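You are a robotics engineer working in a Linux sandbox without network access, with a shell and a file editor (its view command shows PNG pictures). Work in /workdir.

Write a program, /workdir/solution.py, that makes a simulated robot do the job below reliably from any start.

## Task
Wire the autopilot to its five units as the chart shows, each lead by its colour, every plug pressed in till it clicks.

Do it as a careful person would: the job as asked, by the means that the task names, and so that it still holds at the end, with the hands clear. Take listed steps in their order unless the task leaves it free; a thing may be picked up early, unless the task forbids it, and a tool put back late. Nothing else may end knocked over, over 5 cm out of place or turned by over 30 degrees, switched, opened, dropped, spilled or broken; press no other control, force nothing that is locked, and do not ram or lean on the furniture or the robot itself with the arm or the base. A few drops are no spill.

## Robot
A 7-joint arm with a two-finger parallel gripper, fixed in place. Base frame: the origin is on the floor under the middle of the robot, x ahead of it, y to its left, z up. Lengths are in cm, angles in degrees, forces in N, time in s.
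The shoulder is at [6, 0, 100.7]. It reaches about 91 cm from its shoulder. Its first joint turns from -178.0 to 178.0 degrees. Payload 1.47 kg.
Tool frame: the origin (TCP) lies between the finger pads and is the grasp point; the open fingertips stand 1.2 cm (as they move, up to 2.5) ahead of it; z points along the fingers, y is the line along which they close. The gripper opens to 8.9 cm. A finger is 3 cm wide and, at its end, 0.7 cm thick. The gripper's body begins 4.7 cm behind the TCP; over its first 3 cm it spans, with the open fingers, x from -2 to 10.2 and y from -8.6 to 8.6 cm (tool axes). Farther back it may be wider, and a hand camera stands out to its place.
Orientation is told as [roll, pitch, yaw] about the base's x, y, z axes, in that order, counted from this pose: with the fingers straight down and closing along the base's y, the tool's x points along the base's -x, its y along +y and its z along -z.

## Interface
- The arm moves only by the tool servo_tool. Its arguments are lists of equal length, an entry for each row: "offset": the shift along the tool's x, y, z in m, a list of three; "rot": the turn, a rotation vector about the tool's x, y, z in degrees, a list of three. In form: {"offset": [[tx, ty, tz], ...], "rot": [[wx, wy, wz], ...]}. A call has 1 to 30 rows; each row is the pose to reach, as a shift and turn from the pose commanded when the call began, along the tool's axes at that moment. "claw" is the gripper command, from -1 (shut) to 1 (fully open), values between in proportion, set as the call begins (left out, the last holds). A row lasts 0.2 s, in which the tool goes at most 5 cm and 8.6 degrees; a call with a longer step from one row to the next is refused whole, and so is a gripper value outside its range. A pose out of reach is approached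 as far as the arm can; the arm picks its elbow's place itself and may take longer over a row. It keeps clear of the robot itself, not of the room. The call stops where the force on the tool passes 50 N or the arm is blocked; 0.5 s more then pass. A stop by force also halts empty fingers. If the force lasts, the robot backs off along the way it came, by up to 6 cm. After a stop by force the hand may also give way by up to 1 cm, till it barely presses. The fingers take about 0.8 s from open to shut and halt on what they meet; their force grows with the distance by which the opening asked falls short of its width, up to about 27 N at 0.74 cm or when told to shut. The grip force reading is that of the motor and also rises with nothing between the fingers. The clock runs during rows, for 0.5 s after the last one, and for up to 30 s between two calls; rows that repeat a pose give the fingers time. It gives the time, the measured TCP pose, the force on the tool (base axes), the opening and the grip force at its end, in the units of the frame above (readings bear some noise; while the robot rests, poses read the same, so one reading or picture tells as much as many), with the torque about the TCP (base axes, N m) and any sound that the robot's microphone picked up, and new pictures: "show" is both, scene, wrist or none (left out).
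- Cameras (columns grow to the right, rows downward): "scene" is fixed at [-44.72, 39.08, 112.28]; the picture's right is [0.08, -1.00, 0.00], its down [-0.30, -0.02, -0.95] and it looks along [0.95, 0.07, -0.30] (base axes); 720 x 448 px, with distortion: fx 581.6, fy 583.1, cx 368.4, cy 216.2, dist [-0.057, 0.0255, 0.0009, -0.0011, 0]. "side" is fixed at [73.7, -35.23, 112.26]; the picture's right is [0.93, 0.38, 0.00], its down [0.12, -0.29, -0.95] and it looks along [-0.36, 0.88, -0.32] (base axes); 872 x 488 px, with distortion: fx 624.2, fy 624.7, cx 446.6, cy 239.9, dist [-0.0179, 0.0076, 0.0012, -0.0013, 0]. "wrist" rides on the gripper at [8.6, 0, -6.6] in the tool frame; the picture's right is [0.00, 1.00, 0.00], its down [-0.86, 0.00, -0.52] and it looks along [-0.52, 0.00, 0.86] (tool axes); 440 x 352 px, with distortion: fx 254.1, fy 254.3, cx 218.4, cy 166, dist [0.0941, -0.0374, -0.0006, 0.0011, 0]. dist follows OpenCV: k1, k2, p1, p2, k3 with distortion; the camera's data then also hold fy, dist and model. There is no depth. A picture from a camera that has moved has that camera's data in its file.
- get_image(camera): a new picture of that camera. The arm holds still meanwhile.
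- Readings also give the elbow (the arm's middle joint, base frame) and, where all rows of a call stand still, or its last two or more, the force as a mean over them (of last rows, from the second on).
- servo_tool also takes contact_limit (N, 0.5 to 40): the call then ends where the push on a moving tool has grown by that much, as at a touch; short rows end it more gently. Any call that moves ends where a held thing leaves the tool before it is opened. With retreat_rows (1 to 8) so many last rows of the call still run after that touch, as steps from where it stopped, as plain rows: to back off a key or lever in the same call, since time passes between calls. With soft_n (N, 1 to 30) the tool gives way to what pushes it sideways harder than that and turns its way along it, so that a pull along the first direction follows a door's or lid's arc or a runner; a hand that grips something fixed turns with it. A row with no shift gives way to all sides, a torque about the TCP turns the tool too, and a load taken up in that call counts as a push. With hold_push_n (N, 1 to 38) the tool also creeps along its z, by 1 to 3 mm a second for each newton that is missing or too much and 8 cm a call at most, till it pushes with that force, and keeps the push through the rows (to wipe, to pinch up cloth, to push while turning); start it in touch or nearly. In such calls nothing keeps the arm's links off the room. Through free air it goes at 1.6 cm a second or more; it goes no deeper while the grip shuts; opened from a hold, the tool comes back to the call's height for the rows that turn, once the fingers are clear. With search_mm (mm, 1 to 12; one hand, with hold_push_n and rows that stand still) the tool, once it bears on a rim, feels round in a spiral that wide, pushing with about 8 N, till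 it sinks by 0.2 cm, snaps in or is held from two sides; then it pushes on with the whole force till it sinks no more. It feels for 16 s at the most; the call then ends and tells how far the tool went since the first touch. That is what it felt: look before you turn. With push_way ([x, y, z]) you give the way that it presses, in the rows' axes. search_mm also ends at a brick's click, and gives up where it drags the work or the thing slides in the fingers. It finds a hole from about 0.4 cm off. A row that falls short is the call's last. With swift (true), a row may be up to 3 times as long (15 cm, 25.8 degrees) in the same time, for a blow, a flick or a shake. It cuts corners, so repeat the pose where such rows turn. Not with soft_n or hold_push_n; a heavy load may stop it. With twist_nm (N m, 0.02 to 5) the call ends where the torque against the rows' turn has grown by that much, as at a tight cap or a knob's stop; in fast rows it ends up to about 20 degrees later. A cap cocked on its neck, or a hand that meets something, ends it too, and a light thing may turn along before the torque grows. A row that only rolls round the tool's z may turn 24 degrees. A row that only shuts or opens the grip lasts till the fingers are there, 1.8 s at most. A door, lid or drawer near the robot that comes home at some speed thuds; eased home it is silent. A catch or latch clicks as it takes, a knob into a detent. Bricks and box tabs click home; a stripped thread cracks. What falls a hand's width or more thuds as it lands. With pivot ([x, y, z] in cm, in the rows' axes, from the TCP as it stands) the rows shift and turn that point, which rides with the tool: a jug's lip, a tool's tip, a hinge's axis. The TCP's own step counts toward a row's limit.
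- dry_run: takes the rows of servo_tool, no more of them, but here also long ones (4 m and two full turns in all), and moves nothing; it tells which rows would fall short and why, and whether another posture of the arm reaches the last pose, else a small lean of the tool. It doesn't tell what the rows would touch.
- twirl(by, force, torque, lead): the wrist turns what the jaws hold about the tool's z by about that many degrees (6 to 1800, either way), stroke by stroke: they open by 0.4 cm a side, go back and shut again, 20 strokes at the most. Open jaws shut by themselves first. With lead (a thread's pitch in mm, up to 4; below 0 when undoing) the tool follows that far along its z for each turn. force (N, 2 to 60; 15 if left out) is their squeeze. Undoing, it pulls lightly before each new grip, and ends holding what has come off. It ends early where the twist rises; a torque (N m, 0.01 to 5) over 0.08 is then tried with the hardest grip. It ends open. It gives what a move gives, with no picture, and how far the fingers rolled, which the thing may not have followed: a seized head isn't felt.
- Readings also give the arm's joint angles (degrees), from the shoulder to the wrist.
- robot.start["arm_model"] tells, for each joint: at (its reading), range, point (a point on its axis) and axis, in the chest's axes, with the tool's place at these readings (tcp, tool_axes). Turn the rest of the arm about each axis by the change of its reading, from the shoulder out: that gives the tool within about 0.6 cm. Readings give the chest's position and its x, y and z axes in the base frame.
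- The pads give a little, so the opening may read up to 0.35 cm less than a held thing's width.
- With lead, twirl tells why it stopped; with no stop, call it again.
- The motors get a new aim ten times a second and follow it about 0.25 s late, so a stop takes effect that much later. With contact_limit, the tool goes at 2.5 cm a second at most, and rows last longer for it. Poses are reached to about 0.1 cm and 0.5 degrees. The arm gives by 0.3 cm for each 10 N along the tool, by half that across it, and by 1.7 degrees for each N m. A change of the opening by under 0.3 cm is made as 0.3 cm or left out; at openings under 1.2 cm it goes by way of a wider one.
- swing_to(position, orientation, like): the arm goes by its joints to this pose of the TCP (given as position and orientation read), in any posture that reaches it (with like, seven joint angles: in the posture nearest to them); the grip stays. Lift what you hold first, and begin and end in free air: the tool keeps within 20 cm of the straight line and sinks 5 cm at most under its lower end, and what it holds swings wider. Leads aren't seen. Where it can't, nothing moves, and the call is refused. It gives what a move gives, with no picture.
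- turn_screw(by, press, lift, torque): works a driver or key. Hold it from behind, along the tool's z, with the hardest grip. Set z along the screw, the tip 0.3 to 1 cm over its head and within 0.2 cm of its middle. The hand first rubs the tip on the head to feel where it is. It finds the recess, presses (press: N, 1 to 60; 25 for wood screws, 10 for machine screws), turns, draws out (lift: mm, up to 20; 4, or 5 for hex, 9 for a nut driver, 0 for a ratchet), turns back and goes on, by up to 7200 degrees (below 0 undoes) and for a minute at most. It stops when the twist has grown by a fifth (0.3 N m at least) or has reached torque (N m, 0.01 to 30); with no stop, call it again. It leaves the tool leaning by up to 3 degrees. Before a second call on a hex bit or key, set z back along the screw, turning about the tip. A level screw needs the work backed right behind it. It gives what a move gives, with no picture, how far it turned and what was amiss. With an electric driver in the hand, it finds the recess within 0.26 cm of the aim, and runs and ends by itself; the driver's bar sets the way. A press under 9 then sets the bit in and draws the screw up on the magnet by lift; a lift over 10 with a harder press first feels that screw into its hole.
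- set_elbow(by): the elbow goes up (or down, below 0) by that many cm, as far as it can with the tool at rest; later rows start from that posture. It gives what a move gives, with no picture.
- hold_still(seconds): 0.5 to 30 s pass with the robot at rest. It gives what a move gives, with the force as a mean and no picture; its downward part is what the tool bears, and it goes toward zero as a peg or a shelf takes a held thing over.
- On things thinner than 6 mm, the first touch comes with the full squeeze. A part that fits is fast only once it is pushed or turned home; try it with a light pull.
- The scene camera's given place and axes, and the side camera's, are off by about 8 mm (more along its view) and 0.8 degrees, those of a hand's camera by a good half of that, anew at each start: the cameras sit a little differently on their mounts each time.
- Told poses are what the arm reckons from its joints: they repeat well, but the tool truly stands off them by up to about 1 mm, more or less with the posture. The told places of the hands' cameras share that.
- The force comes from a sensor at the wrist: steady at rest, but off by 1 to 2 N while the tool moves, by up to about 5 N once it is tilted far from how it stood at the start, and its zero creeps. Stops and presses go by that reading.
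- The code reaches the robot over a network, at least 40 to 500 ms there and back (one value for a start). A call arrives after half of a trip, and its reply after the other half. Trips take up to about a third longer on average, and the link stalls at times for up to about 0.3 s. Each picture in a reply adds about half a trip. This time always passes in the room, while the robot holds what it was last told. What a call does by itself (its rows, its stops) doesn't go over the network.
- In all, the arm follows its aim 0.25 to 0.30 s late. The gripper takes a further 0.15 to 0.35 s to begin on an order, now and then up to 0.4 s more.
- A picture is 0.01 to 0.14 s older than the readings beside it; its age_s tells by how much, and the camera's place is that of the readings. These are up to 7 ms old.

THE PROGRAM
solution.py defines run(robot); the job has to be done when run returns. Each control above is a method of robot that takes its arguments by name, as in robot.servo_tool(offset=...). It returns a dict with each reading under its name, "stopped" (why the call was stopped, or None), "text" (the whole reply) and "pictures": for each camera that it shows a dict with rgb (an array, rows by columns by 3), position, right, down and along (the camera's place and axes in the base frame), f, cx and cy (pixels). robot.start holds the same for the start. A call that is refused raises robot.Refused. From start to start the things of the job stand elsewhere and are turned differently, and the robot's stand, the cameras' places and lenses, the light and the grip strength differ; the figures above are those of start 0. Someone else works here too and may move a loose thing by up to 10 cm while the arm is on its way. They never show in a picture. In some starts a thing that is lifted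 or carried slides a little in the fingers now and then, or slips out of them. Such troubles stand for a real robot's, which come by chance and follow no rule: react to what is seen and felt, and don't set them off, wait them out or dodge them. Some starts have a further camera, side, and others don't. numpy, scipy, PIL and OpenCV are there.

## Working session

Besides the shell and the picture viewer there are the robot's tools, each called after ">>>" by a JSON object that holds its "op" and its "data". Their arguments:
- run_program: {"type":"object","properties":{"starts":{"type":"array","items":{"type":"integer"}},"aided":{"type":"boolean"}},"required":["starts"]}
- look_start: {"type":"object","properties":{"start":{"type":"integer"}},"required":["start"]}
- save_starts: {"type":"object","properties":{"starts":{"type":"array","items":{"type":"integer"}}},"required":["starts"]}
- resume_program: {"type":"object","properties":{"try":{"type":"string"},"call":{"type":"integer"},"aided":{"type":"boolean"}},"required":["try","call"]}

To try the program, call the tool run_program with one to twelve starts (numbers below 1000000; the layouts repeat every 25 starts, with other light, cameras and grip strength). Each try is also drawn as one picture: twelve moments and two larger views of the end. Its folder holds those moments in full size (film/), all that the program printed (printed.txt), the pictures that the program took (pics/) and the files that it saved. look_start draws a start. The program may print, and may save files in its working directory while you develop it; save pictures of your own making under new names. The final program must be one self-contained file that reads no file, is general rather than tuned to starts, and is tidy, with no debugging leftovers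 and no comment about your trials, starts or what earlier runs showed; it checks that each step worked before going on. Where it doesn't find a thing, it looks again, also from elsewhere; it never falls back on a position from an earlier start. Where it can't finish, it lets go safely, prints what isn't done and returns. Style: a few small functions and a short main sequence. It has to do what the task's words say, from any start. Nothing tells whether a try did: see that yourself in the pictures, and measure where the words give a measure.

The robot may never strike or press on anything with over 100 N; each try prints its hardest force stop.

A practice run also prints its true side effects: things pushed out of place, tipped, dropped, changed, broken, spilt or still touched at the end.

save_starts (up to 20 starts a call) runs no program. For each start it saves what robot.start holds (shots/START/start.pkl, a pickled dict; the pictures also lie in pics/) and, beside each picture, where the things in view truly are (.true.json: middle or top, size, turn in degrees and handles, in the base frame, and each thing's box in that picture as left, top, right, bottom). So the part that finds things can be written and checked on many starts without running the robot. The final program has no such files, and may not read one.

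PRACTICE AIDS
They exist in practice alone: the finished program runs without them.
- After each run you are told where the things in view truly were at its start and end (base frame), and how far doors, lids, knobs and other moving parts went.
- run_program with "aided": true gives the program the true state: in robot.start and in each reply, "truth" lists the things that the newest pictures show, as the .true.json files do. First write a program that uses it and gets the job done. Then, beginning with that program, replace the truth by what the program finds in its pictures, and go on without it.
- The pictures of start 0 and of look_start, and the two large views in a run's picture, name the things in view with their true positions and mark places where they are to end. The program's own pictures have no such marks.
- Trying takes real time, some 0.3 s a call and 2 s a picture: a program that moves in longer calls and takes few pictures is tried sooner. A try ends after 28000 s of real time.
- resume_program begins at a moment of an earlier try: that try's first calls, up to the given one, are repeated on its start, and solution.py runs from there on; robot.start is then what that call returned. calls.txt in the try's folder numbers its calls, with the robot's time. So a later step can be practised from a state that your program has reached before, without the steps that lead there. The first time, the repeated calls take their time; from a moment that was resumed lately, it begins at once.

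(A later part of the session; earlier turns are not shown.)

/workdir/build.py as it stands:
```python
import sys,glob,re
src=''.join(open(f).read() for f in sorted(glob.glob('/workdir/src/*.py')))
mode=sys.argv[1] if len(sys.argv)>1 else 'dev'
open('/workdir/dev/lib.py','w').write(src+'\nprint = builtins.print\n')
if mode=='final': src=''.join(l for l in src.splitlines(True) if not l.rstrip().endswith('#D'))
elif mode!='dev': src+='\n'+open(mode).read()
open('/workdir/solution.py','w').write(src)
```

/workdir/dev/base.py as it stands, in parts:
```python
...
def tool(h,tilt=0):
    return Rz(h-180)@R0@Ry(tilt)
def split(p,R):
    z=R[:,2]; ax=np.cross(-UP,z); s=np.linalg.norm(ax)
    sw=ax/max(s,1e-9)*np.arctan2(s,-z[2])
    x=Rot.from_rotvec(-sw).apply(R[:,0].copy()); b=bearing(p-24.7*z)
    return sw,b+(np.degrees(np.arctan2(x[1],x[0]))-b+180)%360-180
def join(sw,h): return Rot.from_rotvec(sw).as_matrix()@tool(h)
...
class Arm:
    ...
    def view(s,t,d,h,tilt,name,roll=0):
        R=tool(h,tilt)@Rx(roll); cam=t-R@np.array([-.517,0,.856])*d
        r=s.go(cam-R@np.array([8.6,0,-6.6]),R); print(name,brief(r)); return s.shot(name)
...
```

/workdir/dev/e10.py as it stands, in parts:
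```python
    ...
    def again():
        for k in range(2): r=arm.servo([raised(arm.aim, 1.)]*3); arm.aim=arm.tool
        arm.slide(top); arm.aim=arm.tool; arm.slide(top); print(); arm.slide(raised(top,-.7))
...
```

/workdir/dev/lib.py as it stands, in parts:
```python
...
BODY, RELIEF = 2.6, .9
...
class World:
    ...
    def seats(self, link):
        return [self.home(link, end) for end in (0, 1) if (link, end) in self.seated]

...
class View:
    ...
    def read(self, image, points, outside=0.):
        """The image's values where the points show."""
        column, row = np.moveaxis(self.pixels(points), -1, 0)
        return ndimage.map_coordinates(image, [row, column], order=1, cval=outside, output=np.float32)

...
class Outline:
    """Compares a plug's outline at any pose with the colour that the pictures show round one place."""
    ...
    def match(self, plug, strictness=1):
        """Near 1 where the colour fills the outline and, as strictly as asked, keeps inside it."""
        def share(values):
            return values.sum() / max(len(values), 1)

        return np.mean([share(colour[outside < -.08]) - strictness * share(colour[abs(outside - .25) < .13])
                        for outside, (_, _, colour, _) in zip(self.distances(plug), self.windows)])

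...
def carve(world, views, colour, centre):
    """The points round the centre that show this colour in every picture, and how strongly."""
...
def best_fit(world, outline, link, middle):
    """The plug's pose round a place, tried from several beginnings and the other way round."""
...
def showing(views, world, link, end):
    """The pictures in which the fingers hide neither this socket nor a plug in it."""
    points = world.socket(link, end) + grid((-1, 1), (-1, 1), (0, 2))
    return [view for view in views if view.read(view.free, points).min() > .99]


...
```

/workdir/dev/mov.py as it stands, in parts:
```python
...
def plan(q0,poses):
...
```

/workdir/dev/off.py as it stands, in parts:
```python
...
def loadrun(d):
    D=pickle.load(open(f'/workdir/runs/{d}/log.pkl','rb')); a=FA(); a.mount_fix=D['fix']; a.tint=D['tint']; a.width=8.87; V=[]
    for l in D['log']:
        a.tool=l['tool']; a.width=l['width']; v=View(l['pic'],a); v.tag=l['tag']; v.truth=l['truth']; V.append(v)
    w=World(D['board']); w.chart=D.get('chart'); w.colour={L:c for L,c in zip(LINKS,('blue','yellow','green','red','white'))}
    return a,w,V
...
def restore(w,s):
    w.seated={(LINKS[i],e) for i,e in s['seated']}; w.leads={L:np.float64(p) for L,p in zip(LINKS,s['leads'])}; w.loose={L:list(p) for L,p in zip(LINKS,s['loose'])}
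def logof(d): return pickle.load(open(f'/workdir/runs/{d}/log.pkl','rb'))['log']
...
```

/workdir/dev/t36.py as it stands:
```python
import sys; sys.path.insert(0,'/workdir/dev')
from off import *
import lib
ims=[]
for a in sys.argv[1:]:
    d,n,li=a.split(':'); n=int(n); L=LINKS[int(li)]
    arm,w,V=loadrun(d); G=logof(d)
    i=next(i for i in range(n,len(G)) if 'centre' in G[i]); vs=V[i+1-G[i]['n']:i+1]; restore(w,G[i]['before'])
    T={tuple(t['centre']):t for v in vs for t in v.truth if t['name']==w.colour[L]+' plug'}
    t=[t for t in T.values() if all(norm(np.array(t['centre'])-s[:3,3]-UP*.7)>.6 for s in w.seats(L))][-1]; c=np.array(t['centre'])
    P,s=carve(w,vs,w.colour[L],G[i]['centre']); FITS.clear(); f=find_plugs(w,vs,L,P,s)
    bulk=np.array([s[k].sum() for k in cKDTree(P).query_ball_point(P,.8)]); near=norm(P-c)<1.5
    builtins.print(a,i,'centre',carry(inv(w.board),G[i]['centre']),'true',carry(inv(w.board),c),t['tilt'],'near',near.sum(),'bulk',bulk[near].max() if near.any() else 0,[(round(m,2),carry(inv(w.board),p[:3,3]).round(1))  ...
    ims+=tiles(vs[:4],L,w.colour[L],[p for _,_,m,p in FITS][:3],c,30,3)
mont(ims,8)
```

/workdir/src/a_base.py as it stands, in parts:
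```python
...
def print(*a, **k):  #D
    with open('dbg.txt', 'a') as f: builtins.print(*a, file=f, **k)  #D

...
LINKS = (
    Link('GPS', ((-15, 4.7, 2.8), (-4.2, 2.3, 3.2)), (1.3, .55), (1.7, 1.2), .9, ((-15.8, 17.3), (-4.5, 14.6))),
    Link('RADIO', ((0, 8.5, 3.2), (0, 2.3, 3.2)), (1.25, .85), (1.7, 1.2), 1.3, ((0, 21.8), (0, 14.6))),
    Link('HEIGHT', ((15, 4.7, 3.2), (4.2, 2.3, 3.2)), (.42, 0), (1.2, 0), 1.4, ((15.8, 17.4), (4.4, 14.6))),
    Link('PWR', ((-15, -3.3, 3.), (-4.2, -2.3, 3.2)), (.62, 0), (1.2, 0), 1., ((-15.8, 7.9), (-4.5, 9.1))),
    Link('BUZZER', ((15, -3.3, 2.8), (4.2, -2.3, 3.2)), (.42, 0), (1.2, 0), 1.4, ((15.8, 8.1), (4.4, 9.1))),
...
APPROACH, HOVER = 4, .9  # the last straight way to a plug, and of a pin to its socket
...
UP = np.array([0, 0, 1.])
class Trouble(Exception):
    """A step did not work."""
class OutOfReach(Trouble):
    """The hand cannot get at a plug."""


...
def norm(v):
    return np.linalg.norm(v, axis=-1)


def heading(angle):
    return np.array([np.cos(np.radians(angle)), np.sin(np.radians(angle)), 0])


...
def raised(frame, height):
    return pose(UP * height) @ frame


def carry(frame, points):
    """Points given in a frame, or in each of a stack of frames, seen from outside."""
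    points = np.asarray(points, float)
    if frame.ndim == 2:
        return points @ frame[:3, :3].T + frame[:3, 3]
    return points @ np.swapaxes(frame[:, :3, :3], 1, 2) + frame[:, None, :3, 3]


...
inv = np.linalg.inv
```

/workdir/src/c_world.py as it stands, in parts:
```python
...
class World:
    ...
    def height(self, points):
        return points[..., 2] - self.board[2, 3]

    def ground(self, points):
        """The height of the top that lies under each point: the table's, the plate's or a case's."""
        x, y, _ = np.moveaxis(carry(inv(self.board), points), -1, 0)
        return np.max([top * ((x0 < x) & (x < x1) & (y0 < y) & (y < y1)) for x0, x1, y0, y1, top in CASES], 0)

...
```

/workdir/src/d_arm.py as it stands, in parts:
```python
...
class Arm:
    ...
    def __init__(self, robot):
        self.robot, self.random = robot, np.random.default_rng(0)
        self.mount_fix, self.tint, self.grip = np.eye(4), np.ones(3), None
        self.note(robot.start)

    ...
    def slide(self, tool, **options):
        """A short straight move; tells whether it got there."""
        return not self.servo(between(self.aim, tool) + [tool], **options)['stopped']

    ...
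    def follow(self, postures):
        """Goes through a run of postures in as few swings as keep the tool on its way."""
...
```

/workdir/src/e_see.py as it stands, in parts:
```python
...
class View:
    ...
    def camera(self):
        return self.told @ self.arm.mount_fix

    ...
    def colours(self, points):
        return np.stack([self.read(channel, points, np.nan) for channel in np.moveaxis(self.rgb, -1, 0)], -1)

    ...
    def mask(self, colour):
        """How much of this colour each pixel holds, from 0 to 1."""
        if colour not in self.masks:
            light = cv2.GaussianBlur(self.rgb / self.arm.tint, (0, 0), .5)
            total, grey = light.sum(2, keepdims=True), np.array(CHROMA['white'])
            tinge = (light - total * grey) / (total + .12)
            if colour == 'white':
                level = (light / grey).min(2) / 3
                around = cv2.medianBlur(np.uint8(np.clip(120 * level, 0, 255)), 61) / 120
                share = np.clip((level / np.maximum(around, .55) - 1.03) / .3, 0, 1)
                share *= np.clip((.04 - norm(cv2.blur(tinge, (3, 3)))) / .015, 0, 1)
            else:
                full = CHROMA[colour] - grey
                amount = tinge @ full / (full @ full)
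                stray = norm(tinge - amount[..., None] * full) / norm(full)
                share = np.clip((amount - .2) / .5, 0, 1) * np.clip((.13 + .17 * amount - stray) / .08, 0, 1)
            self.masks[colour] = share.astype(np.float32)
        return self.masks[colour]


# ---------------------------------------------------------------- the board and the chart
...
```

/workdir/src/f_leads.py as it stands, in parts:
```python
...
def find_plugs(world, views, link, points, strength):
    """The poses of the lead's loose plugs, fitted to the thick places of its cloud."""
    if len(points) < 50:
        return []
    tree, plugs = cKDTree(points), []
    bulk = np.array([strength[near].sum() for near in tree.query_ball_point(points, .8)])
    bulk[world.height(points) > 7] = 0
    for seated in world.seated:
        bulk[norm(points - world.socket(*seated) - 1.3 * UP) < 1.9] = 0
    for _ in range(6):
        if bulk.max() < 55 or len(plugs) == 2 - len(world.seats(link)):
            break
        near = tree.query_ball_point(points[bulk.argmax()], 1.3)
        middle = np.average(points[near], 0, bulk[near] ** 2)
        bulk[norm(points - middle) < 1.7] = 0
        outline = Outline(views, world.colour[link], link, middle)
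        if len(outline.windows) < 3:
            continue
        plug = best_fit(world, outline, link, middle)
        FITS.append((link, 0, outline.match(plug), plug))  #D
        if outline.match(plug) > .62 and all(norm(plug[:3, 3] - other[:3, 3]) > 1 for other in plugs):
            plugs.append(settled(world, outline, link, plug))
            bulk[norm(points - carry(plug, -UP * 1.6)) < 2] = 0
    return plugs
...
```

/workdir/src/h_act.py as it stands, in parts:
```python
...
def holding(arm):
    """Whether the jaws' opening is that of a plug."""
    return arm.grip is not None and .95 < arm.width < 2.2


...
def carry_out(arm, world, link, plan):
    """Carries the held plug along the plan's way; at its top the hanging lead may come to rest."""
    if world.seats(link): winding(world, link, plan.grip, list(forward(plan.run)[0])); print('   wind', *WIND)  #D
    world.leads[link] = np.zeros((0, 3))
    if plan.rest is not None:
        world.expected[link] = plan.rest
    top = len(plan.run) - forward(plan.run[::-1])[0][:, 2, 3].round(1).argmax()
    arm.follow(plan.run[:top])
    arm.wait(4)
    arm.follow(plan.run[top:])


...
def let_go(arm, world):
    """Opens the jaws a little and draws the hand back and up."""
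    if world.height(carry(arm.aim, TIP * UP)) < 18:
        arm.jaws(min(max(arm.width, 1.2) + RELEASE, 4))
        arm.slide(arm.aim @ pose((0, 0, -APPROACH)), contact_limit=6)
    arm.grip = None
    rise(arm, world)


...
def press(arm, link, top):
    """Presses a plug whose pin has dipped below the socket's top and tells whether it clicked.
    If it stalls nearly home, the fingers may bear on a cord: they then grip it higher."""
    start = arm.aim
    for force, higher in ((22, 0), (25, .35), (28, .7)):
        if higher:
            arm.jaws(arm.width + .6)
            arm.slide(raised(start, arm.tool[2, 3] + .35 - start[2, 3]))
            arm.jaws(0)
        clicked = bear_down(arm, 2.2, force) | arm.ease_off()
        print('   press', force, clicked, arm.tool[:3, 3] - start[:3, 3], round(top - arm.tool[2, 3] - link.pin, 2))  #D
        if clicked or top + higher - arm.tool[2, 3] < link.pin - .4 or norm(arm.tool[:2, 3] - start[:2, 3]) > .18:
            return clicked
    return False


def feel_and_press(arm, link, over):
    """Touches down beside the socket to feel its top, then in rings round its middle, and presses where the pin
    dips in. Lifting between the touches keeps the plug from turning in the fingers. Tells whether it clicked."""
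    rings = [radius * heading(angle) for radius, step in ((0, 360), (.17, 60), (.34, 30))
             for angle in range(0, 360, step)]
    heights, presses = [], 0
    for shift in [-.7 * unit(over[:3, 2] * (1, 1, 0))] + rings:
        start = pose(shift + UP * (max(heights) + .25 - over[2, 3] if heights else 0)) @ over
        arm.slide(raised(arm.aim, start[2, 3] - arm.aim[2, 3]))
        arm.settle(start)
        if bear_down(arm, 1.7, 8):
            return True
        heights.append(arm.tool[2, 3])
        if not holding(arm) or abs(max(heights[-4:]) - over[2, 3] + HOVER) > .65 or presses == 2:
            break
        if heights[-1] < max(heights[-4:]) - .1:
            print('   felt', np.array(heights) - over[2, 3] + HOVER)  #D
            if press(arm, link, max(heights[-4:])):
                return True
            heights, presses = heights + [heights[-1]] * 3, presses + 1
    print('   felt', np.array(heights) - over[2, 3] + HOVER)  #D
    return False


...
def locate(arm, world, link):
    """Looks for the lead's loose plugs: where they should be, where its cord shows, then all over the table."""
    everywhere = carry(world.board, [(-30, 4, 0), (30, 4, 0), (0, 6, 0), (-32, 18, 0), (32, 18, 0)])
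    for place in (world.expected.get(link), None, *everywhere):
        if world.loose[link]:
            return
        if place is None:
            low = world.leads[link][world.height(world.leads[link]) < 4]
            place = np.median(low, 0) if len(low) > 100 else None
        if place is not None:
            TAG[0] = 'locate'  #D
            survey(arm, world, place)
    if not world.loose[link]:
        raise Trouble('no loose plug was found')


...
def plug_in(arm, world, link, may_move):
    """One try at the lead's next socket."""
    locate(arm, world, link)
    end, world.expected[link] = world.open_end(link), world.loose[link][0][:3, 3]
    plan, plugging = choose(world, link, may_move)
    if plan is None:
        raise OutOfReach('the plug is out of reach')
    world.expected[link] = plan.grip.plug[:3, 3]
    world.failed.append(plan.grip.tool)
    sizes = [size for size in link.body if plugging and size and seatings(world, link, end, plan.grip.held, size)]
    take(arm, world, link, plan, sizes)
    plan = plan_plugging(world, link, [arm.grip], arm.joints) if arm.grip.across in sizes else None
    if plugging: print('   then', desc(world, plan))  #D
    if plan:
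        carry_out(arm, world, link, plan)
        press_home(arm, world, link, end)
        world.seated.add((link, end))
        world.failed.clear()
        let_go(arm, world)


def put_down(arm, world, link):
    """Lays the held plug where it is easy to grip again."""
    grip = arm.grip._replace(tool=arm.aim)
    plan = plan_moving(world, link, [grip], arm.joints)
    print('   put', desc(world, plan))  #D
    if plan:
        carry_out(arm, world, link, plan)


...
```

View /workdir/dev/v.png

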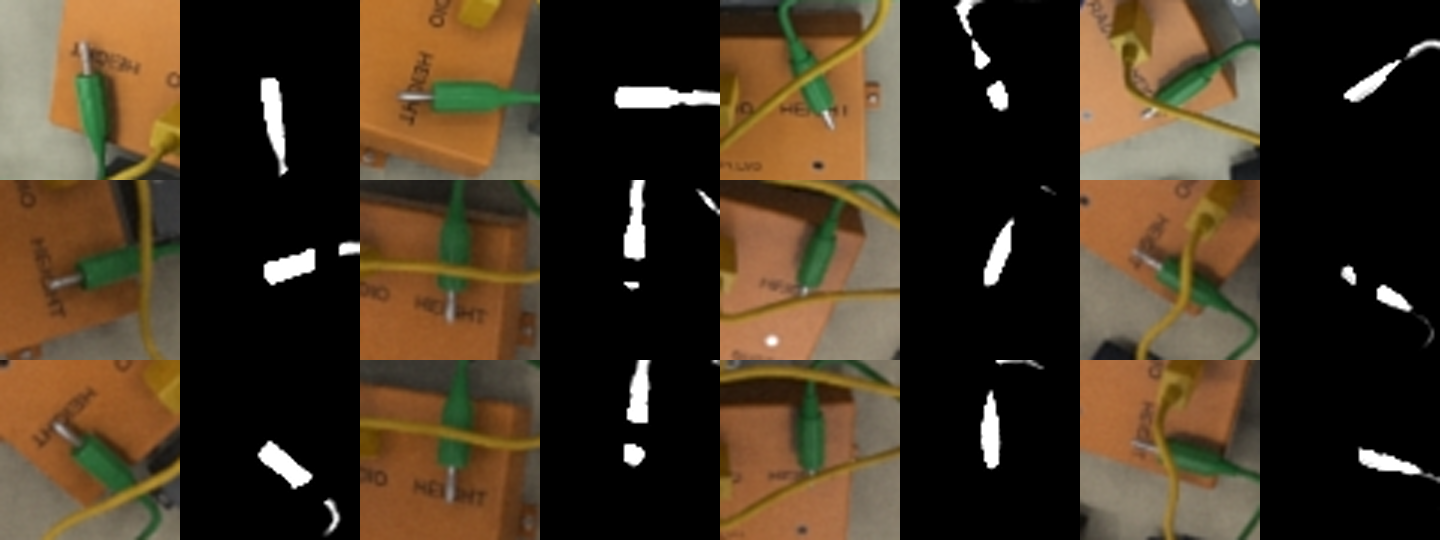

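```bash
cd /workdir && grep -c "put none" runs/0{31,41,45}_start*/dbg.txt | grep -v ':0'; cat dev/t34.py; grep -h "lifts\|LIFTED" runs/045_start*/dbg.txt | cut -c1-220; nproc
```

```text
runs/031_start214/dbg.txt:1
runs/031_start217/dbg.txt:1
runs/031_start223/dbg.txt:1
runs/031_start224/dbg.txt:1
runs/041_start223/dbg.txt:1
runs/045_start200/dbg.txt:1
import sys; sys.path.insert(0,'/workdir/dev')
from off import *
import lib
lib.print=builtins.print
d='041_start219'; arm,w,V=loadrun(d); restore(w,[l['state'] for l in logof(d) if 'state' in l][-1])
class A:
    k=0
    def look_at(s,world,target,side,slant,distance,floor=17):
        back = heading(side) * np.sin(np.radians(slant)) + UP * np.cos(np.radians(slant))
        camera = aimed(target + distance * back, -back, heading(side + 90))
        options = np.vstack([inverse(camera @ turn(z=roll) @ inv(MOUNT))[::2] for roll in range(0, 360, 20)])
        options=options[strain(options)<10] if len(options) else options
        builtins.print(round(side-world.front), len(options), world.lofty(options,floor).sum() if len(options) else 0,end='; ')
        s.k+=1; return V[-s.k]
print(find_lifted(A(),w)); check_seats(w,V[-4:])
for d in ('041_start213','041_start223'):
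    arm,w,V=loadrun(d); restore(w,[l['state'] for l in logof(d) if 'state' in l][-1]); find_lifted(A(),w)
   lifts 10 b0 5/0.08/0.37 b1 7/0.12/0.36 g0 5/-0.02/0.35 g1 8/0.02/0.45 r0 5/0.04/0.36 r1 8/0.04/0.39 w0 5/-0.02/0.39 w1 8/-0.04/0.26 y0 5/0.02/0.30 y1 10/-0.02/0.22
   lifts 10 b0 5/0.12/0.38 b1 7/0.08/0.39 g0 5/0.04/0.36 g1 8/0.06/0.42 r0 5/0.08/0.32 r1 7/0.06/0.36 w0 5/-0.00/0.38 w1 7/-0.02/0.24 y0 3/-0.00/0.32 y1 8/0.04/0.19
   lifts 10 b0 5/0.16/0.29 b1 8/0.10/0.34 g0 5/-0.00/0.30 g1 7/0.04/0.39 r0 5/0.02/0.31 r1 6/0.02/0.29 w0 5/-0.02/0.38 w1 7/0.02/0.23 y0 4/0.06/0.31 y1 10/0.04/0.18
   lifts 10 b0 5/0.12/0.34 b1 6/0.08/0.37 g0 5/-0.00/0.31 g1 7/0.04/0.39 r0 5/0.04/0.33 r1 6/0.06/0.35 w0 5/-0.00/0.35 w1 7/-0.00/0.23 y0 7/0.04/0.26 y1 10/-0.00/0.19
   lifts 10 b0 5/0.04/0.43 b1 6/0.04/0.40 g0 5/-0.00/0.35 g1 7/-0.00/0.44 r0 5/0.02/0.35 r1 6/0.02/0.40 w0 5/-0.02/0.40 w1 7/-0.02/0.24 y0 3/-0.00/0.32 y1 8/0.02/0.19
   lifts 10 b0 5/0.18/0.30 b1 6/0.10/0.35 g0 5/0.04/0.31 g1 7/0.06/0.39 r0 5/0.06/0.33 r1 7/0.06/0.36 w0 5/0.02/0.36 w1 7/0.02/0.23 y0 8/0.04/0.28 y1 10/0.08/0.18
   lifts 10 b0 5/0.12/0.41 b1 6/0.08/0.37 g0 5/0.04/0.34 g1 7/0.06/0.44 r0 5/0.06/0.35 r1 7/0.04/0.37 w0 5/-0.00/0.40 w1 7/-0.02/0.25 y0 6/0.04/0.32 y1 10/0.14/0.20
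   lifts 10 b0 5/0.12/0.36 b1 7/0.10/0.36 g0 5/0.04/0.31 g1 8/0.06/0.39 r0 5/0.06/0.32 r1 7/0.04/0.36 w0 5/-0.00/0.38 w1 7/0.02/0.22 y0 3/0.02/0.31 y1 8/-0.00/0.18
   lifts 10 b0 5/0.14/0.31 b1 6/0.12/0.33 g0 5/0.06/0.31 g1 7/0.10/0.38 r0 5/0.06/0.31 r1 6/0.08/0.30 w0 5/-0.02/0.33 w1 7/0.16/0.22 y0 8/0.10/0.26 y1 10/0.02/0.18
   lifts 10 b0 5/0.10/0.39 b1 7/0.08/0.39 g0 5/0.04/0.35 g1 8/0.04/0.41 r0 5/0.06/0.33 r1 7/0.04/0.36 w0 5/0.02/0.40 w1 7/-0.00/0.25 y0 4/0.04/0.32 y1 10/0.06/0.21
   lifts 10 b0 5/0.08/0.43 b1 6/0.08/0.43 g0 5/-0.00/0.37 g1 7/0.02/0.47 r0 5/0.04/0.37 r1 6/0.02/0.43 w0 5/-0.00/0.41 w1 7/-0.00/0.25 y0 6/0.06/0.34 y1 10/0.12/0.20
   lifts 10 b0 5/0.10/0.36 b1 7/0.12/0.37 g0 5/-0.00/0.32 g1 7/0.06/0.40 r0 5/0.06/0.33 r1 6/0.06/0.39 w0 5/-0.00/0.41 w1 7/-0.00/0.26 y0 5/-0.00/0.35 y1 9/0.10/0.20
2
```

```bash
cd /workdir/dev && cat t33.py | head -40; cat > t37.py <<'E'
import sys; sys.path.insert(0,'/workdir/dev')
from off import *
lifts=np.arange(-.2,1,.02)
def meas(view, link, home):
    eye = carry(inv(home), view.camera[:3, 3])
    ways = np.array([heading(np.degrees(np.arctan2(eye[1], eye[0])) + angle) for angle in range(-50, 51, 10)])
    size = (link.body[::-1] / (abs(ways[:, :2]) + 1e-9)).min(1, keepdims=True) if link.body[1] else link.body[0]
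    foot = carry(home, ways * size / 2) + lifts[:, None, None] * UP
    above, below = view.colours(foot + .08 * UP), view.colours(foot - .08 * UP)
    d=norm(above-below); s=norm(above+below)
    return [np.sqrt(d/(s+30)).mean(1), np.sqrt(d).mean(1), d.mean(1), np.sqrt(d/(s+400)).mean(1), np.median(d,1)]
R={}
for d in sorted(glob.glob('/workdir/runs/045_*')):
    d=d.split('/')[-1]; arm,w,V=loadrun(d); vs=[v for v in V if v.tag=='inspect'][-10:]
    for L in LINKS:
        for e in (0,1):
            home=w.home(L,e); near=[v for v in showing(vs,w,L,e) if norm(v.camera[:3,3]-home[:3,3])<34]
            E=ndimage.gaussian_filter1d(np.mean([meas(v,L,home) for v in near],0),2,axis=1)
            R.setdefault(w.colour[L][0]+str(e),[]).append(lifts[E.argmax(1)])
for k,v in R.items():
    v=np.array(v); builtins.print(k,' | '.join(f'{v[:,i].mean():.2f} {v[:,i].min():.2f} {v[:,i].max():.2f}' for i in range(v.shape[1])))
E
python3 t37.py
```

```text
import sys; sys.path.insert(0,'/workdir/dev')
from off import *
import os
lifts=np.arange(-.4,.81,.02)
def foot(view,link,home):
    """edge strength along the near foot of the body, for each lift"""
    eye=carry(inv(home),view.camera[:3,3]); wide,thick=link.body
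    a=np.arctan2(eye[1],eye[0])+np.linspace(-.9,.9,13); d=np.c_[np.cos(a),np.sin(a)]
    r=wide/2 if not thick else np.min(np.array([thick/2,wide/2])/(abs(d)+1e-9),1,keepdims=True)
    pts=np.c_[d*r,np.zeros(len(a))]
    P=carry(home,pts)[None]+lifts[:,None,None]*UP
    rgb=np.stack([view.read(np.float32(c),P) for c in np.moveaxis(view.rgb,-1,0)],-1)/255
    k=4
    inner,outer=rgb[2*k:],rgb[:-2*k]
    e=np.sqrt(norm(inner-outer)/(norm(inner+outer)+.12)).mean(1)
    m=view.read(view.mask(W.colour[link]),P).mean(1)
    return e,m
rows=[]
for d in sorted(glob.glob('/workdir/runs/03[01]_*')+glob.glob('/workdir/runs/041*')):
    d=os.path.basename(d); arm,W,V=loadrun(d)
    for v in V:
        if v.tag not in ('hover','ready','grip'): continue
        for li,L in enumerate(LINKS):
            for end in (0,1):
                s=W.socket(L,end); T=[t for t in v.truth or [] if t['name']==W.colour[L]+' plug' and norm(np.array(t['centre'])-s-UP*.8)<.7 and t['tilt']<6]
                if not T: continue
                home=W.home(L,end); ray=v.camera[:3,3]-s; slant=np.degrees(np.arccos(unit(ray)[2]))
                if norm(ray)>27 or slant<35 or v.read(v.free,carry(home,grid((-1,1),(-1,1),(.5,-1.5)))).min()<.99: continue
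                e,m=foot(v,L,home); true=T[0]['centre'][2]-s[2]-(BODY-L.pin)/2
                es=np.array([edge_strength(v,L,raised(home,l)) for l in lifts[::2]]); es=ndimage.gaussian_filter1d(es,1)
                half=(m[-10:].mean()+m[:5].mean())/2
                rows.append((li,end,norm(ray),slant,true,lifts[4:-4][e.argmax()],e.max(),lifts[::2][es.argmax()],m[-10:].mean()-m[:5].mean(),id(v)%100000007+len(d)))
R=np.array(rows); np.save('t32.npy',R)
for li in range(5):
    for end in (0,1):
        r=R[(R[:,0]==li)&(R[:,1]==end)]
        if len(r): print('bygrw'[li],end,len(r),'of',((R[:,0]==li)&(R[:,1]==end)).sum(),'dist',np.median(r[:,2]).round(),'slant',np.median(r[:,3]).round(),'edge',np.percentile(r[:,5]-r[:,4],[2,16,50,84,98]),'mask',np.percentile(r[:,7]-r[:,4],[2,16,50,84,98]))

for c in (5,7):
    res=[]
b0 0.11 0.04 0.18 | 0.08 0.02 0.14 | 0.08 0.02 0.14 | 0.10 0.04 0.16 | 0.08 0.02 0.20
b1 0.09 0.04 0.12 | 0.07 0.02 0.10 | 0.06 -0.00 0.10 | 0.08 0.02 0.12 | 0.06 0.02 0.10
y0 0.03 -0.00 0.10 | 0.06 0.02 0.14 | 0.06 0.02 0.14 | 0.05 0.02 0.12 | 0.06 0.02 0.16
y1 0.05 -0.02 0.14 | 0.02 -0.18 0.14 | 0.01 -0.20 0.14 | 0.03 -0.14 0.14 | 0.00 -0.16 0.16
g0 0.02 -0.02 0.06 | 0.00 -0.04 0.04 | 0.08 -0.04 0.98 | 0.00 -0.04 0.04 | 0.08 -0.04 0.98
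g1 0.05 -0.00 0.10 | 0.01 -0.02 0.04 | 0.01 -0.02 0.04 | 0.03 -0.02 0.06 | 0.01 -0.02 0.04
r0 0.05 0.02 0.08 | 0.05 0.02 0.08 | 0.05 0.02 0.08 | 0.05 0.02 0.08 | 0.05 -0.00 0.08
r1 0.04 0.02 0.08 | 0.02 -0.00 0.04 | 0.02 -0.00 0.04 | 0.03 -0.00 0.06 | 0.02 -0.00 0.04
w0 -0.00 -0.02 0.02 | 0.02 -0.00 0.04 | 0.02 -0.00 0.04 | 0.01 -0.00 0.04 | 0.02 -0.02 0.04
w1 0.01 -0.04 0.16 | 0.01 -0.04 0.18 | 0.01 -0.02 0.18 | 0.01 -0.02 0.16 | 0.00 -0.04 0.18
```

```bash
cd /workdir && cp -r src src_bak_1015 && python3 - <<'E'
import re
p='src/f_leads.py'; s=open(p).read()
s=s.replace("""    above, below = view.colours(foot + .08 * UP), view.colours(foot - .08 * UP)
    return np.sqrt(norm(above - below) / (norm(above + below) + 30)).mean(1)""","""    return np.sqrt(norm(view.colours(foot + .08 * UP) - view.colours(foot - .08 * UP))).mean(1)""")
open(p,'w').write(s)
E
python3 build.py; cd dev; cat > t38.py <<'E'
import sys; sys.path.insert(0,'/workdir/dev')
from off import *
import lib
for a in sys.argv[1:]:
    d,n,li=a.split(':'); n=int(n); L=LINKS[int(li)]
    arm,w,V=loadrun(d); G=logof(d)
    i=next(i for i in range(n,len(G)) if 'centre' in G[i]); vs=V[i+1-G[i]['n']:i+1]; restore(w,G[i]['before'])
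    T={tuple(t['centre']):t for v in vs for t in v.truth if t['name']==w.colour[L]+' plug'}
    t=[t for t in T.values() if all(norm(np.array(t['centre'])-s[:3,3]-UP*.7)>.6 for s in w.seats(L))][-1]; c=np.array(t['centre'])
    P,s=carve(w,vs,w.colour[L],G[i]['centre'])
    bulk=np.array([s[k].sum() for k in cKDTree(P).query_ball_point(P,.8)]); near=norm(P-c)<1.5
    mid=P[near].mean(0); o=Outline(vs,w.colour[L],L,mid); p=best_fit(w,o,L,mid)
    builtins.print(a,bulk[near].max(),np.sort(bulk[norm(P-c)>3])[::-1][[0,20,50,100]],o.match(p),carry(p,-UP*(BODY-L.pin)/2)-c,p[:3,2])
E
python3 t38.py 045_start200:87:2 045_start205:105:2 045_start205:129:2
```

```text
045_start200:87:2 24.528864 [13.3  11.17  9.94  7.93] 0.6138521 [ 0.1  -0.1  -0.28] [-0.44 -0.89 -0.09]
045_start205:105:2 17.260244 [25.84 22.83 18.3  12.29] 0.5314419 [ 0.13  0.13 -0.2 ] [-0.66 -0.74 -0.1 ]
045_start205:129:2 23.191471 [22.04 19.8  18.33 15.04] 0.57660437 [ 0.16  0.21 -0.2 ] [-0.68 -0.73 -0.09]
```

```bash
cd /workdir && python3 - <<'E'
p='src/e_see.py'; s=open(p).read()
s=s.replace("""                share = np.clip((amount - .2) / .5, 0, 1) * np.clip((.13 + .17 * amount - stray) / .08, 0, 1)
""","""                share = np.clip((amount - .2) / .5, 0, 1) * np.clip((.13 + .17 * amount - stray) / .08, 0, 1)
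            if colour in ('green', 'blue'):  # these fade at their edges against orange and yellow
                warm = cv2.dilate(np.uint8(tinge[..., 0] - tinge[..., 2] > .27), np.ones((5, 5)))
                share = np.where(warm, cv2.dilate(share, np.ones((3, 3))), share)
""")
open(p,'w').write(s)
E
python3 build.py; cd dev; python3 t38.py 045_start200:87:2 045_start205:105:2 045_start205:129:2; python3 t36.py 045_start200:87:2 045_start205:105:2 045_start205:129:2
```

```text
045_start200:87:2 46.03373 [15.85 14.1  11.39  8.52] 0.7632783 [ 0.06 -0.15 -0.09] [-0.45 -0.89 -0.01]
045_start205:105:2 33.07755 [25.84 22.83 18.3  12.29] 0.65151536 [ 0.07  0.09 -0.03] [-0.67 -0.74 -0.03]
045_start205:129:2 36.336407 [22.04 19.8  18.33 15.04] 0.69507384 [ 0.1   0.1  -0.05] [-0.67 -0.74 -0.01]
045_start200:87:2 90 centre [-0.  6.  2.] true [4.22 2.31 3.79] 90 near 138 bulk 46.03373 [] 0
045_start205:105:2 108 centre [-0.  6.  2.] true [4.44 2.57 3.76] 90 near 69 bulk 33.07755 [] 0
045_start205:129:2 132 centre [-0.  6.  2.] true [4.44 2.57 3.76] 90 near 72 bulk 36.336407 [] 0
```

View /workdir/dev/v.png

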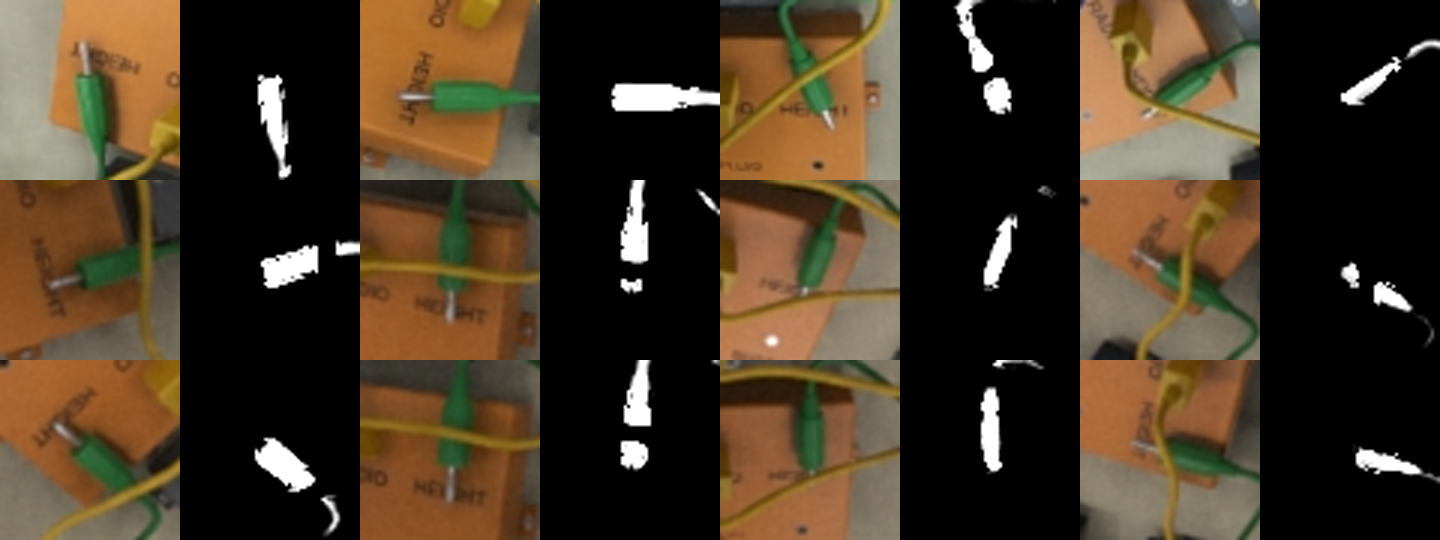

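```bash
cd /workdir && sed -i 's/tinge\[..., 2\] > .27/tinge[..., 2] > .18/' src/e_see.py && python3 build.py; cd dev; python3 t38.py 045_start200:87:2 045_start205:105:2 045_start205:129:2; grep -h -B1 -A1 "felt" ../runs/045_start*/dbg.txt | grep -c felt; cat > t39.py <<'E'
import glob,re,numpy as np
for f in sorted(glob.glob('/workdir/runs/04[15]_*/dbg.txt')):
    L=open(f).read().split('\n'); cur=''
    for i,l in enumerate(L):
        if ' plan ' in l: cur=l[0]+l.split()[1]
        if l.startswith('   felt') and L[i+1].startswith('   press'):
            h=np.array(l.split('[')[1].split(']')[0].split(),float) if ']' in l else None
            if h is None: continue
            P=[]; j=i+1
            while L[j].startswith('   press') or 'FORCE' in L[j]:
                if 'press' in L[j]: t=L[j].replace('[',' ').replace(']',' ').split(); P.append((t[2][0],round(float(np.hypot(float(t[3]),float(t[4]))),2),float(t[6])))
                j+=1
            print(cur,round(h[-4:].max()-h[-1],2),len(h),round(h[0],2),P,f[14:26])
E
python3 t39.py | sort | awk '{k=substr($1,1,1)} /\[\(.T., [^)]*\)\]/{ok[k]=ok[k]" "$2; next} {print} END{for(k in ok) print k, ok[k]}'
```

```text
045_start200:87:2 52.261894 [15.85 14.42 11.92  8.85] 0.8351134 [ 0.06 -0.16 -0.06] [-0.45 -0.89  0.01]
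045_start205:105:2 37.029457 [25.84 22.83 18.3  12.29] 0.71949345 [0.06 0.05 0.01] [-0.66 -0.75 -0.03]
045_start205:129:2 45.373154 [22.04 19.8  18.33 15.04] 0.76273614 [ 0.09  0.1  -0.03] [-0.67 -0.74 -0.  ]
138Traceback (most recent call last):
  File "/workdir/dev/t39.py", line 11, in <module>
    if 'press' in L[j]: t=L[j].replace('[',' ').replace(']',' ').split(); P.append((t[2][0],round(float(np.hypot(float(t[3]),float(t[4]))),2),float(t[6])))
                                                                                                                                              ~~~~~^^^^^^
ValueError: could not convert string to float: '-1.3,'
```

```bash
cd /workdir/dev && sed -i 's/04\[15\]_/045_/' t39.py && python3 t39.py | sort | awk '{k=substr($1,1,1)} /\[\(.T., [^)]*\)\]/{ok[k]=ok[k]" "$2; next} {print} END{for(k in ok) print k, ok[k]}'
```

```text
b1 0.12 8 0.26 [('F', 0.01, -0.71)] 045_start205
b1 0.2 3 0.15 [('F', 0.05, -0.21), ('T', 0.21, -0.27)] 045_start200
b1 0.22 2 0.26 [('F', 0.05, -0.63)] 045_start205
b1 0.31 2 0.03 [('F', 0.14, -0.31), ('T', 0.04, 0.1)] 045_start207
g1 0.12 5 0.09 [('F', 0.31, -0.92)] 045_start200
g1 0.17 3 -0.46 [('F', 0.93, -0.08)] 045_start205
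g1 0.31 9 0.09 [('F', 0.12, 0.31), ('F', 0.03, 0.26), ('F', 0.16, 0.23)] 045_start200
g1 1.14 7 -0.46 [('F', 0.11, -0.26), ('F', 0.79, -0.49)] 045_start205
w1 0.48 4 -0.08 [('F', 0.19, 0.31)] 045_start205
w1 0.55 8 -0.08 [('F', 0.12, -0.24), ('F', 0.07, -0.24), ('T', 0.07, -0.24)] 045_start205
y0 0.6 18 -0.03 [('F', 0.23, -0.26)] 045_start210
y1 0.1 2 -0.02 [('F', 0.41, -0.28)] 045_start200
y1 0.74 2 0.01 [('F', 0.19, -0.25)] 045_start208
w  0.11 0.12 0.74 0.75 0.84 0.85 0.85 0.86 0.86 0.87 0.87 0.87 0.11 0.8 0.82 0.82 0.83 0.84 0.84 0.85 0.86 0.86 0.9
y  0.18 0.18 0.2 0.66 0.73 0.74 0.75 0.75 0.75 0.78 0.78 0.79 0.81 0.13 0.15 0.69 0.71 0.72 0.77 0.77 0.77 0.77 0.78 0.79 0.79
b  0.19 0.2 0.2 0.2 0.2 0.22 0.22 0.22 0.23 0.25 0.3 0.36 0.16 0.18 0.18 0.18 0.19 0.19 0.19 0.21 0.21 0.22
r  0.23 0.24 0.24 0.33 0.35 0.36 0.39 0.39 0.39 0.41 0.42 0.42 0.14 0.23 0.24 0.26 0.31 0.31 0.35 0.35 0.37 0.39 0.39 0.41
g  0.12 0.82 0.83 0.84 0.84 0.84 0.84 0.85 0.85 0.86 0.86 0.87 0.87 0.88 0.11 0.17 0.81 0.82 0.82 0.83 0.83 0.83 0.85 0.88 0.88 0.88
```

```bash
cd /workdir/dev && python3 t39.py | awk '($1~/^[gw]/ && $2<.42)||($1~/^y/ && $2<.37)||($1~/^r/ && $2<.17)||($3>2)' | sort; sed -n '/green 1 plan/,/TROUBLE/p' ../runs/045_start200/dbg.txt | head -24 | cut -c1-150
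```

```text
b0 0.23 3 0.12 [('T', 0.2, 0.09)] 045_start202
b0 0.25 7 0.06 [('T', 0.12, 0.11)] 045_start200
b1 0.12 8 0.26 [('F', 0.01, -0.71)] 045_start205
b1 0.19 7 -0.21 [('T', 0.12, 0.05)] 045_start223
b1 0.2 3 0.15 [('F', 0.05, -0.21), ('T', 0.21, -0.27)] 045_start200
b1 0.21 3 0.26 [('T', 0.12, 0.1)] 045_start208
g0 0.12 2 0.16 [('T', 0.07, 0.07)] 045_start211
g0 0.87 6 0.12 [('T', 0.05, 0.34)] 045_start218
g0 0.88 6 0.15 [('T', 0.07, 0.14)] 045_start210
g1 0.11 2 0.13 [('T', 0.09, 0.28)] 045_start223
g1 0.12 5 0.09 [('F', 0.31, -0.92)] 045_start200
g1 0.17 3 -0.46 [('F', 0.93, -0.08)] 045_start205
g1 0.17 7 0.13 [('T', 0.14, 0.3)] 045_start205
g1 0.31 9 0.09 [('F', 0.12, 0.31), ('F', 0.03, 0.26), ('F', 0.16, 0.23)] 045_start200
g1 0.82 6 0.2 [('T', 0.09, 0.3)] 045_start210
g1 1.14 7 -0.46 [('F', 0.11, -0.26), ('F', 0.79, -0.49)] 045_start205
r0 0.36 6 -0.05 [('T', 0.06, 0.44)] 045_start218
r1 0.14 2 -0.02 [('T', 0.08, 0.05)] 045_start208
r1 0.31 6 0.16 [('T', 0.11, -0.01)] 045_start211
w0 0.11 2 -0.05 [('T', 0.09, 0.18)] 045_start212
w0 0.12 2 -0.02 [('T', 0.02, 0.08)] 045_start223
w0 0.74 5 0.11 [('T', 0.1, 0.23)] 045_start209
w0 0.87 5 -0.02 [('T', 0.1, 0.28)] 045_start218
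w1 0.11 2 0.07 [('T', 0.06, 0.01)] 045_start202
w1 0.48 4 -0.08 [('F', 0.19, 0.31)] 045_start205
w1 0.55 8 -0.08 [('F', 0.12, -0.24), ('F', 0.07, -0.24), ('T', 0.07, -0.24)] 045_start205
w1 0.84 7 -0.0 [('T', 0.05, 0.03)] 045_start209
w1 0.85 7 -0.02 [('T', 0.06, 0.04)] 045_start212
w1 0.86 6 -0.0 [('T', 0.06, 0.24)] 045_start218
w1 0.9 6 -0.0 [('T', 0.0, 0.12)] 045_start210
y0 0.18 2 0.15 [('T', 0.13, 0.01)] 045_start200
y0 0.18 2 0.23 [('T', 0.08, 0.04)] 045_start205
y0 0.2 4 0.07 [('T', 0.08, 0.06)] 045_start211
y0 0.6 18 -0.03 [('F', 0.23, -0.26)] 045_start210
y1 0.1 2 -0.02 [('F', 0.41, -0.28)] 045_start200
y1 0.13 2 0.38 [('T', 0.18, 0.07)] 045_start218
y1 0.15 10 -0.02 [('T', 0.09, 0.04)] 045_start200
green 1 plan c14 g6 a23A b0 w1.2 at[31 11] y-4 dip-0 roll0 move none t 1001.4 n 71
   ready 0.89 0.94 [-0.   -0.04 -0.16] true[-0.01 -0.17  0.11] tilt 90 vs 90
   grip 1.12 [-0.04  0.01 -0.02] true[-0.01 -0.09  0.05] tilt 90 vs 90
   then c13 g6 a23A b0 w1.2 at[30 11] y-4 dip-0 roll0
   wind 122.0 [-32. 122.] 16.0
   hover 1.12 true[-0.11  0.07  0.11] tilt 4 vs 0
   felt [ 0.09  0.07  0.05 -0.   -0.05]
   press 22 False [-0.05  0.31 -0.36] -0.92
   felt [ 0.09  0.07  0.05 -0.   -0.05 -0.05 -0.05 -0.05 -0.36]
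   press 22 False [ 0.02  0.12 -1.4 ] 0.31
   press 25 False [ 0.03 -0.01 -1.35] 0.26
   press 28 False [ 0.02 -0.16 -1.32] 0.23
   felt [ 0.09  0.07  0.05 -0.   -0.05 -0.05 -0.05 -0.05 -0.36 -0.36 -0.36 -0.36 -1.36]
   failed true[-0.04 -0.15 -0.35] tilt 83 vs 0
  TROUBLE the plug did not click t 1135.9
green 1 plan c30 g20 a35A b-1 w1.2 at[4 2] y-94 dip22 roll0 move none t 1360.4 n 111
   ready 0.47 0.38 [ 0.   -0.18 -0.18] true[0.07 0.14 0.22] tilt 90 vs 69
  TROUBLE the plug is not where it was seen t 1375.9
green 1 plan c9 g2 a19A b-1 w1.2 at[25 12] y52 dip-0 roll-0 move none t 2035.3 n 202
   ready 0.92 0.99 [ 0.    0.02 -0.15] true[-0.01 -0.22  0.36] tilt 92 vs 90
   grip 1.12 [-0.03 -0.05 -0.01] true[-0.01 -0.17  0.35] tilt 92 vs 90
   then c8 g2 a19A b-1 w1.2 at[25 12] y52 dip-0 roll-0
   wind 66.0 [24. 47.] 14.0
   hover 1.12 true[-0.01  0.15  0.35] tilt 2 vs 0
```

```bash
cd /workdir && python3 - <<'E'
def sub(p,a,b):
    s=open(p).read(); assert s.count(a)==1,(p,a,s.count(a)); open(p,'w').write(s.replace(a,b))
h='src/h_act.py'
sub(h,"""    start = arm.aim
    for force""","""    start, leeway = arm.aim, .3 if top - arm.tool[2, 3] > .5 else .18
    for force""")
sub(h,"start[:2, 3]) > .18:","start[:2, 3]) > leeway:")
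sub(h,"""        heights.append(arm.tool[2, 3])
        if not holding(arm) or abs(max(heights[-4:]) - over[2, 3] + HOVER) > .65 or presses == 2:
            break
        if heights[-1] < max(heights[-4:]) - .1:
            print('   felt', np.array(heights) - over[2, 3] + HOVER)  #D
            if press(arm, link, max(heights[-4:])):
                return True
            heights, presses = heights + [heights[-1]] * 3, presses + 1
""","""        touch = arm.tool[:3, 3]
        heights.append(touch[2])
        top, thin = max(heights[-4:]), link.hole[0] < .5
        if not holding(arm) or abs(top - over[2, 3] + HOVER) > .65:
            break
        if top - touch[2] > (.4 if thin and len(heights) > 2 else .1):
            print('   felt', np.array(heights) - over[2, 3] + HOVER)  #D
            if press(arm, link, top):
                return True
            if pressed or norm(arm.tool[:2, 3] - touch[:2]) > .3:
                break
            heights, pressed = heights + [touch[2]] * 3, True
""")
sub(h,"heights, presses = [], 0","heights, pressed = [], False")
sub(h,"""    world.leads[link] = np.zeros((0, 3))
    if plan.rest""","""    world.leads[link], arm.way = np.zeros((0, 3)), plan.run
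    if plan.rest""")
sub(h,"""    arm.grip = None
    rise""","""    arm.grip = arm.way = None
    rise""")
sub(h,'''    """Lays the held plug where it is easy to grip again."""''','''    """Lays the held plug where it is easy to grip again, or else back where it was taken."""''')
sub(h,"""    if plan:
        carry_out(arm, world, link, plan)


def unplug""","""    if plan:
        carry_out(arm, world, link, plan)
    elif arm.way is not None:
        world.expected[link] = grip.plug[:3, 3]
        arm.follow(arm.way[norm(arm.way - arm.joints).argmin()::-1])
        arm.slide(raised(arm.grip.tool, .3), contact_limit=4)


def unplug""")
sub(h,"raise Trouble('no loose plug was found')","raise OutOfReach('no loose plug was found')")
sub('src/a_base.py','"""The hand cannot get at a plug."""','"""A plug cannot be found, or the hand cannot get at it."""')
sub('src/d_arm.py',"self.mount_fix, self.tint, self.grip = np.eye(4), np.ones(3), None","self.mount_fix, self.tint = np.eye(4), np.ones(3)\n        self.grip = self.way = None")
sub('src/f_leads.py',"""    bulk[world.height(points) > 7] = 0
""","""    bulk[world.height(points) > 7] = 0
    bulk[world.ground(points) > 3] *= 1.6  # on the autopilot a plug is partly hidden and shows thinner
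""")
E
python3 build.py; cd dev; python3 t36.py 045_start200:87:2 045_start205:105:2 045_start205:129:2; cat ../build.py
```

```text
045_start200:87:2 90 centre [-0.  6.  2.] true [4.22 2.31 3.79] 90 near 146 bulk 52.261894 [(np.float32(0.85), array([4.6, 1.7, 3.7]))] 1
045_start205:105:2 108 centre [-0.  6.  2.] true [4.44 2.57 3.76] 90 near 84 bulk 37.029457 [(np.float32(0.71), array([4.5, 2.1, 3.7]))] 1
045_start205:129:2 132 centre [-0.  6.  2.] true [4.44 2.57 3.76] 90 near 79 bulk 45.373154 [(np.float32(0.76), array([4.5, 2.1, 3.7]))] 1
import sys,glob,re
src=''.join(open(f).read() for f in sorted(glob.glob('/workdir/src/*.py')))
mode=sys.argv[1] if len(sys.argv)>1 else 'dev'
open('/workdir/dev/lib.py','w').write(src+'\nprint = builtins.print\n')
if mode=='final': src=''.join(l for l in src.splitlines(True) if not l.rstrip().endswith('#D'))
elif mode!='dev': src+='\n'+open(mode).read()
open('/workdir/solution.py','w').write(src)
```

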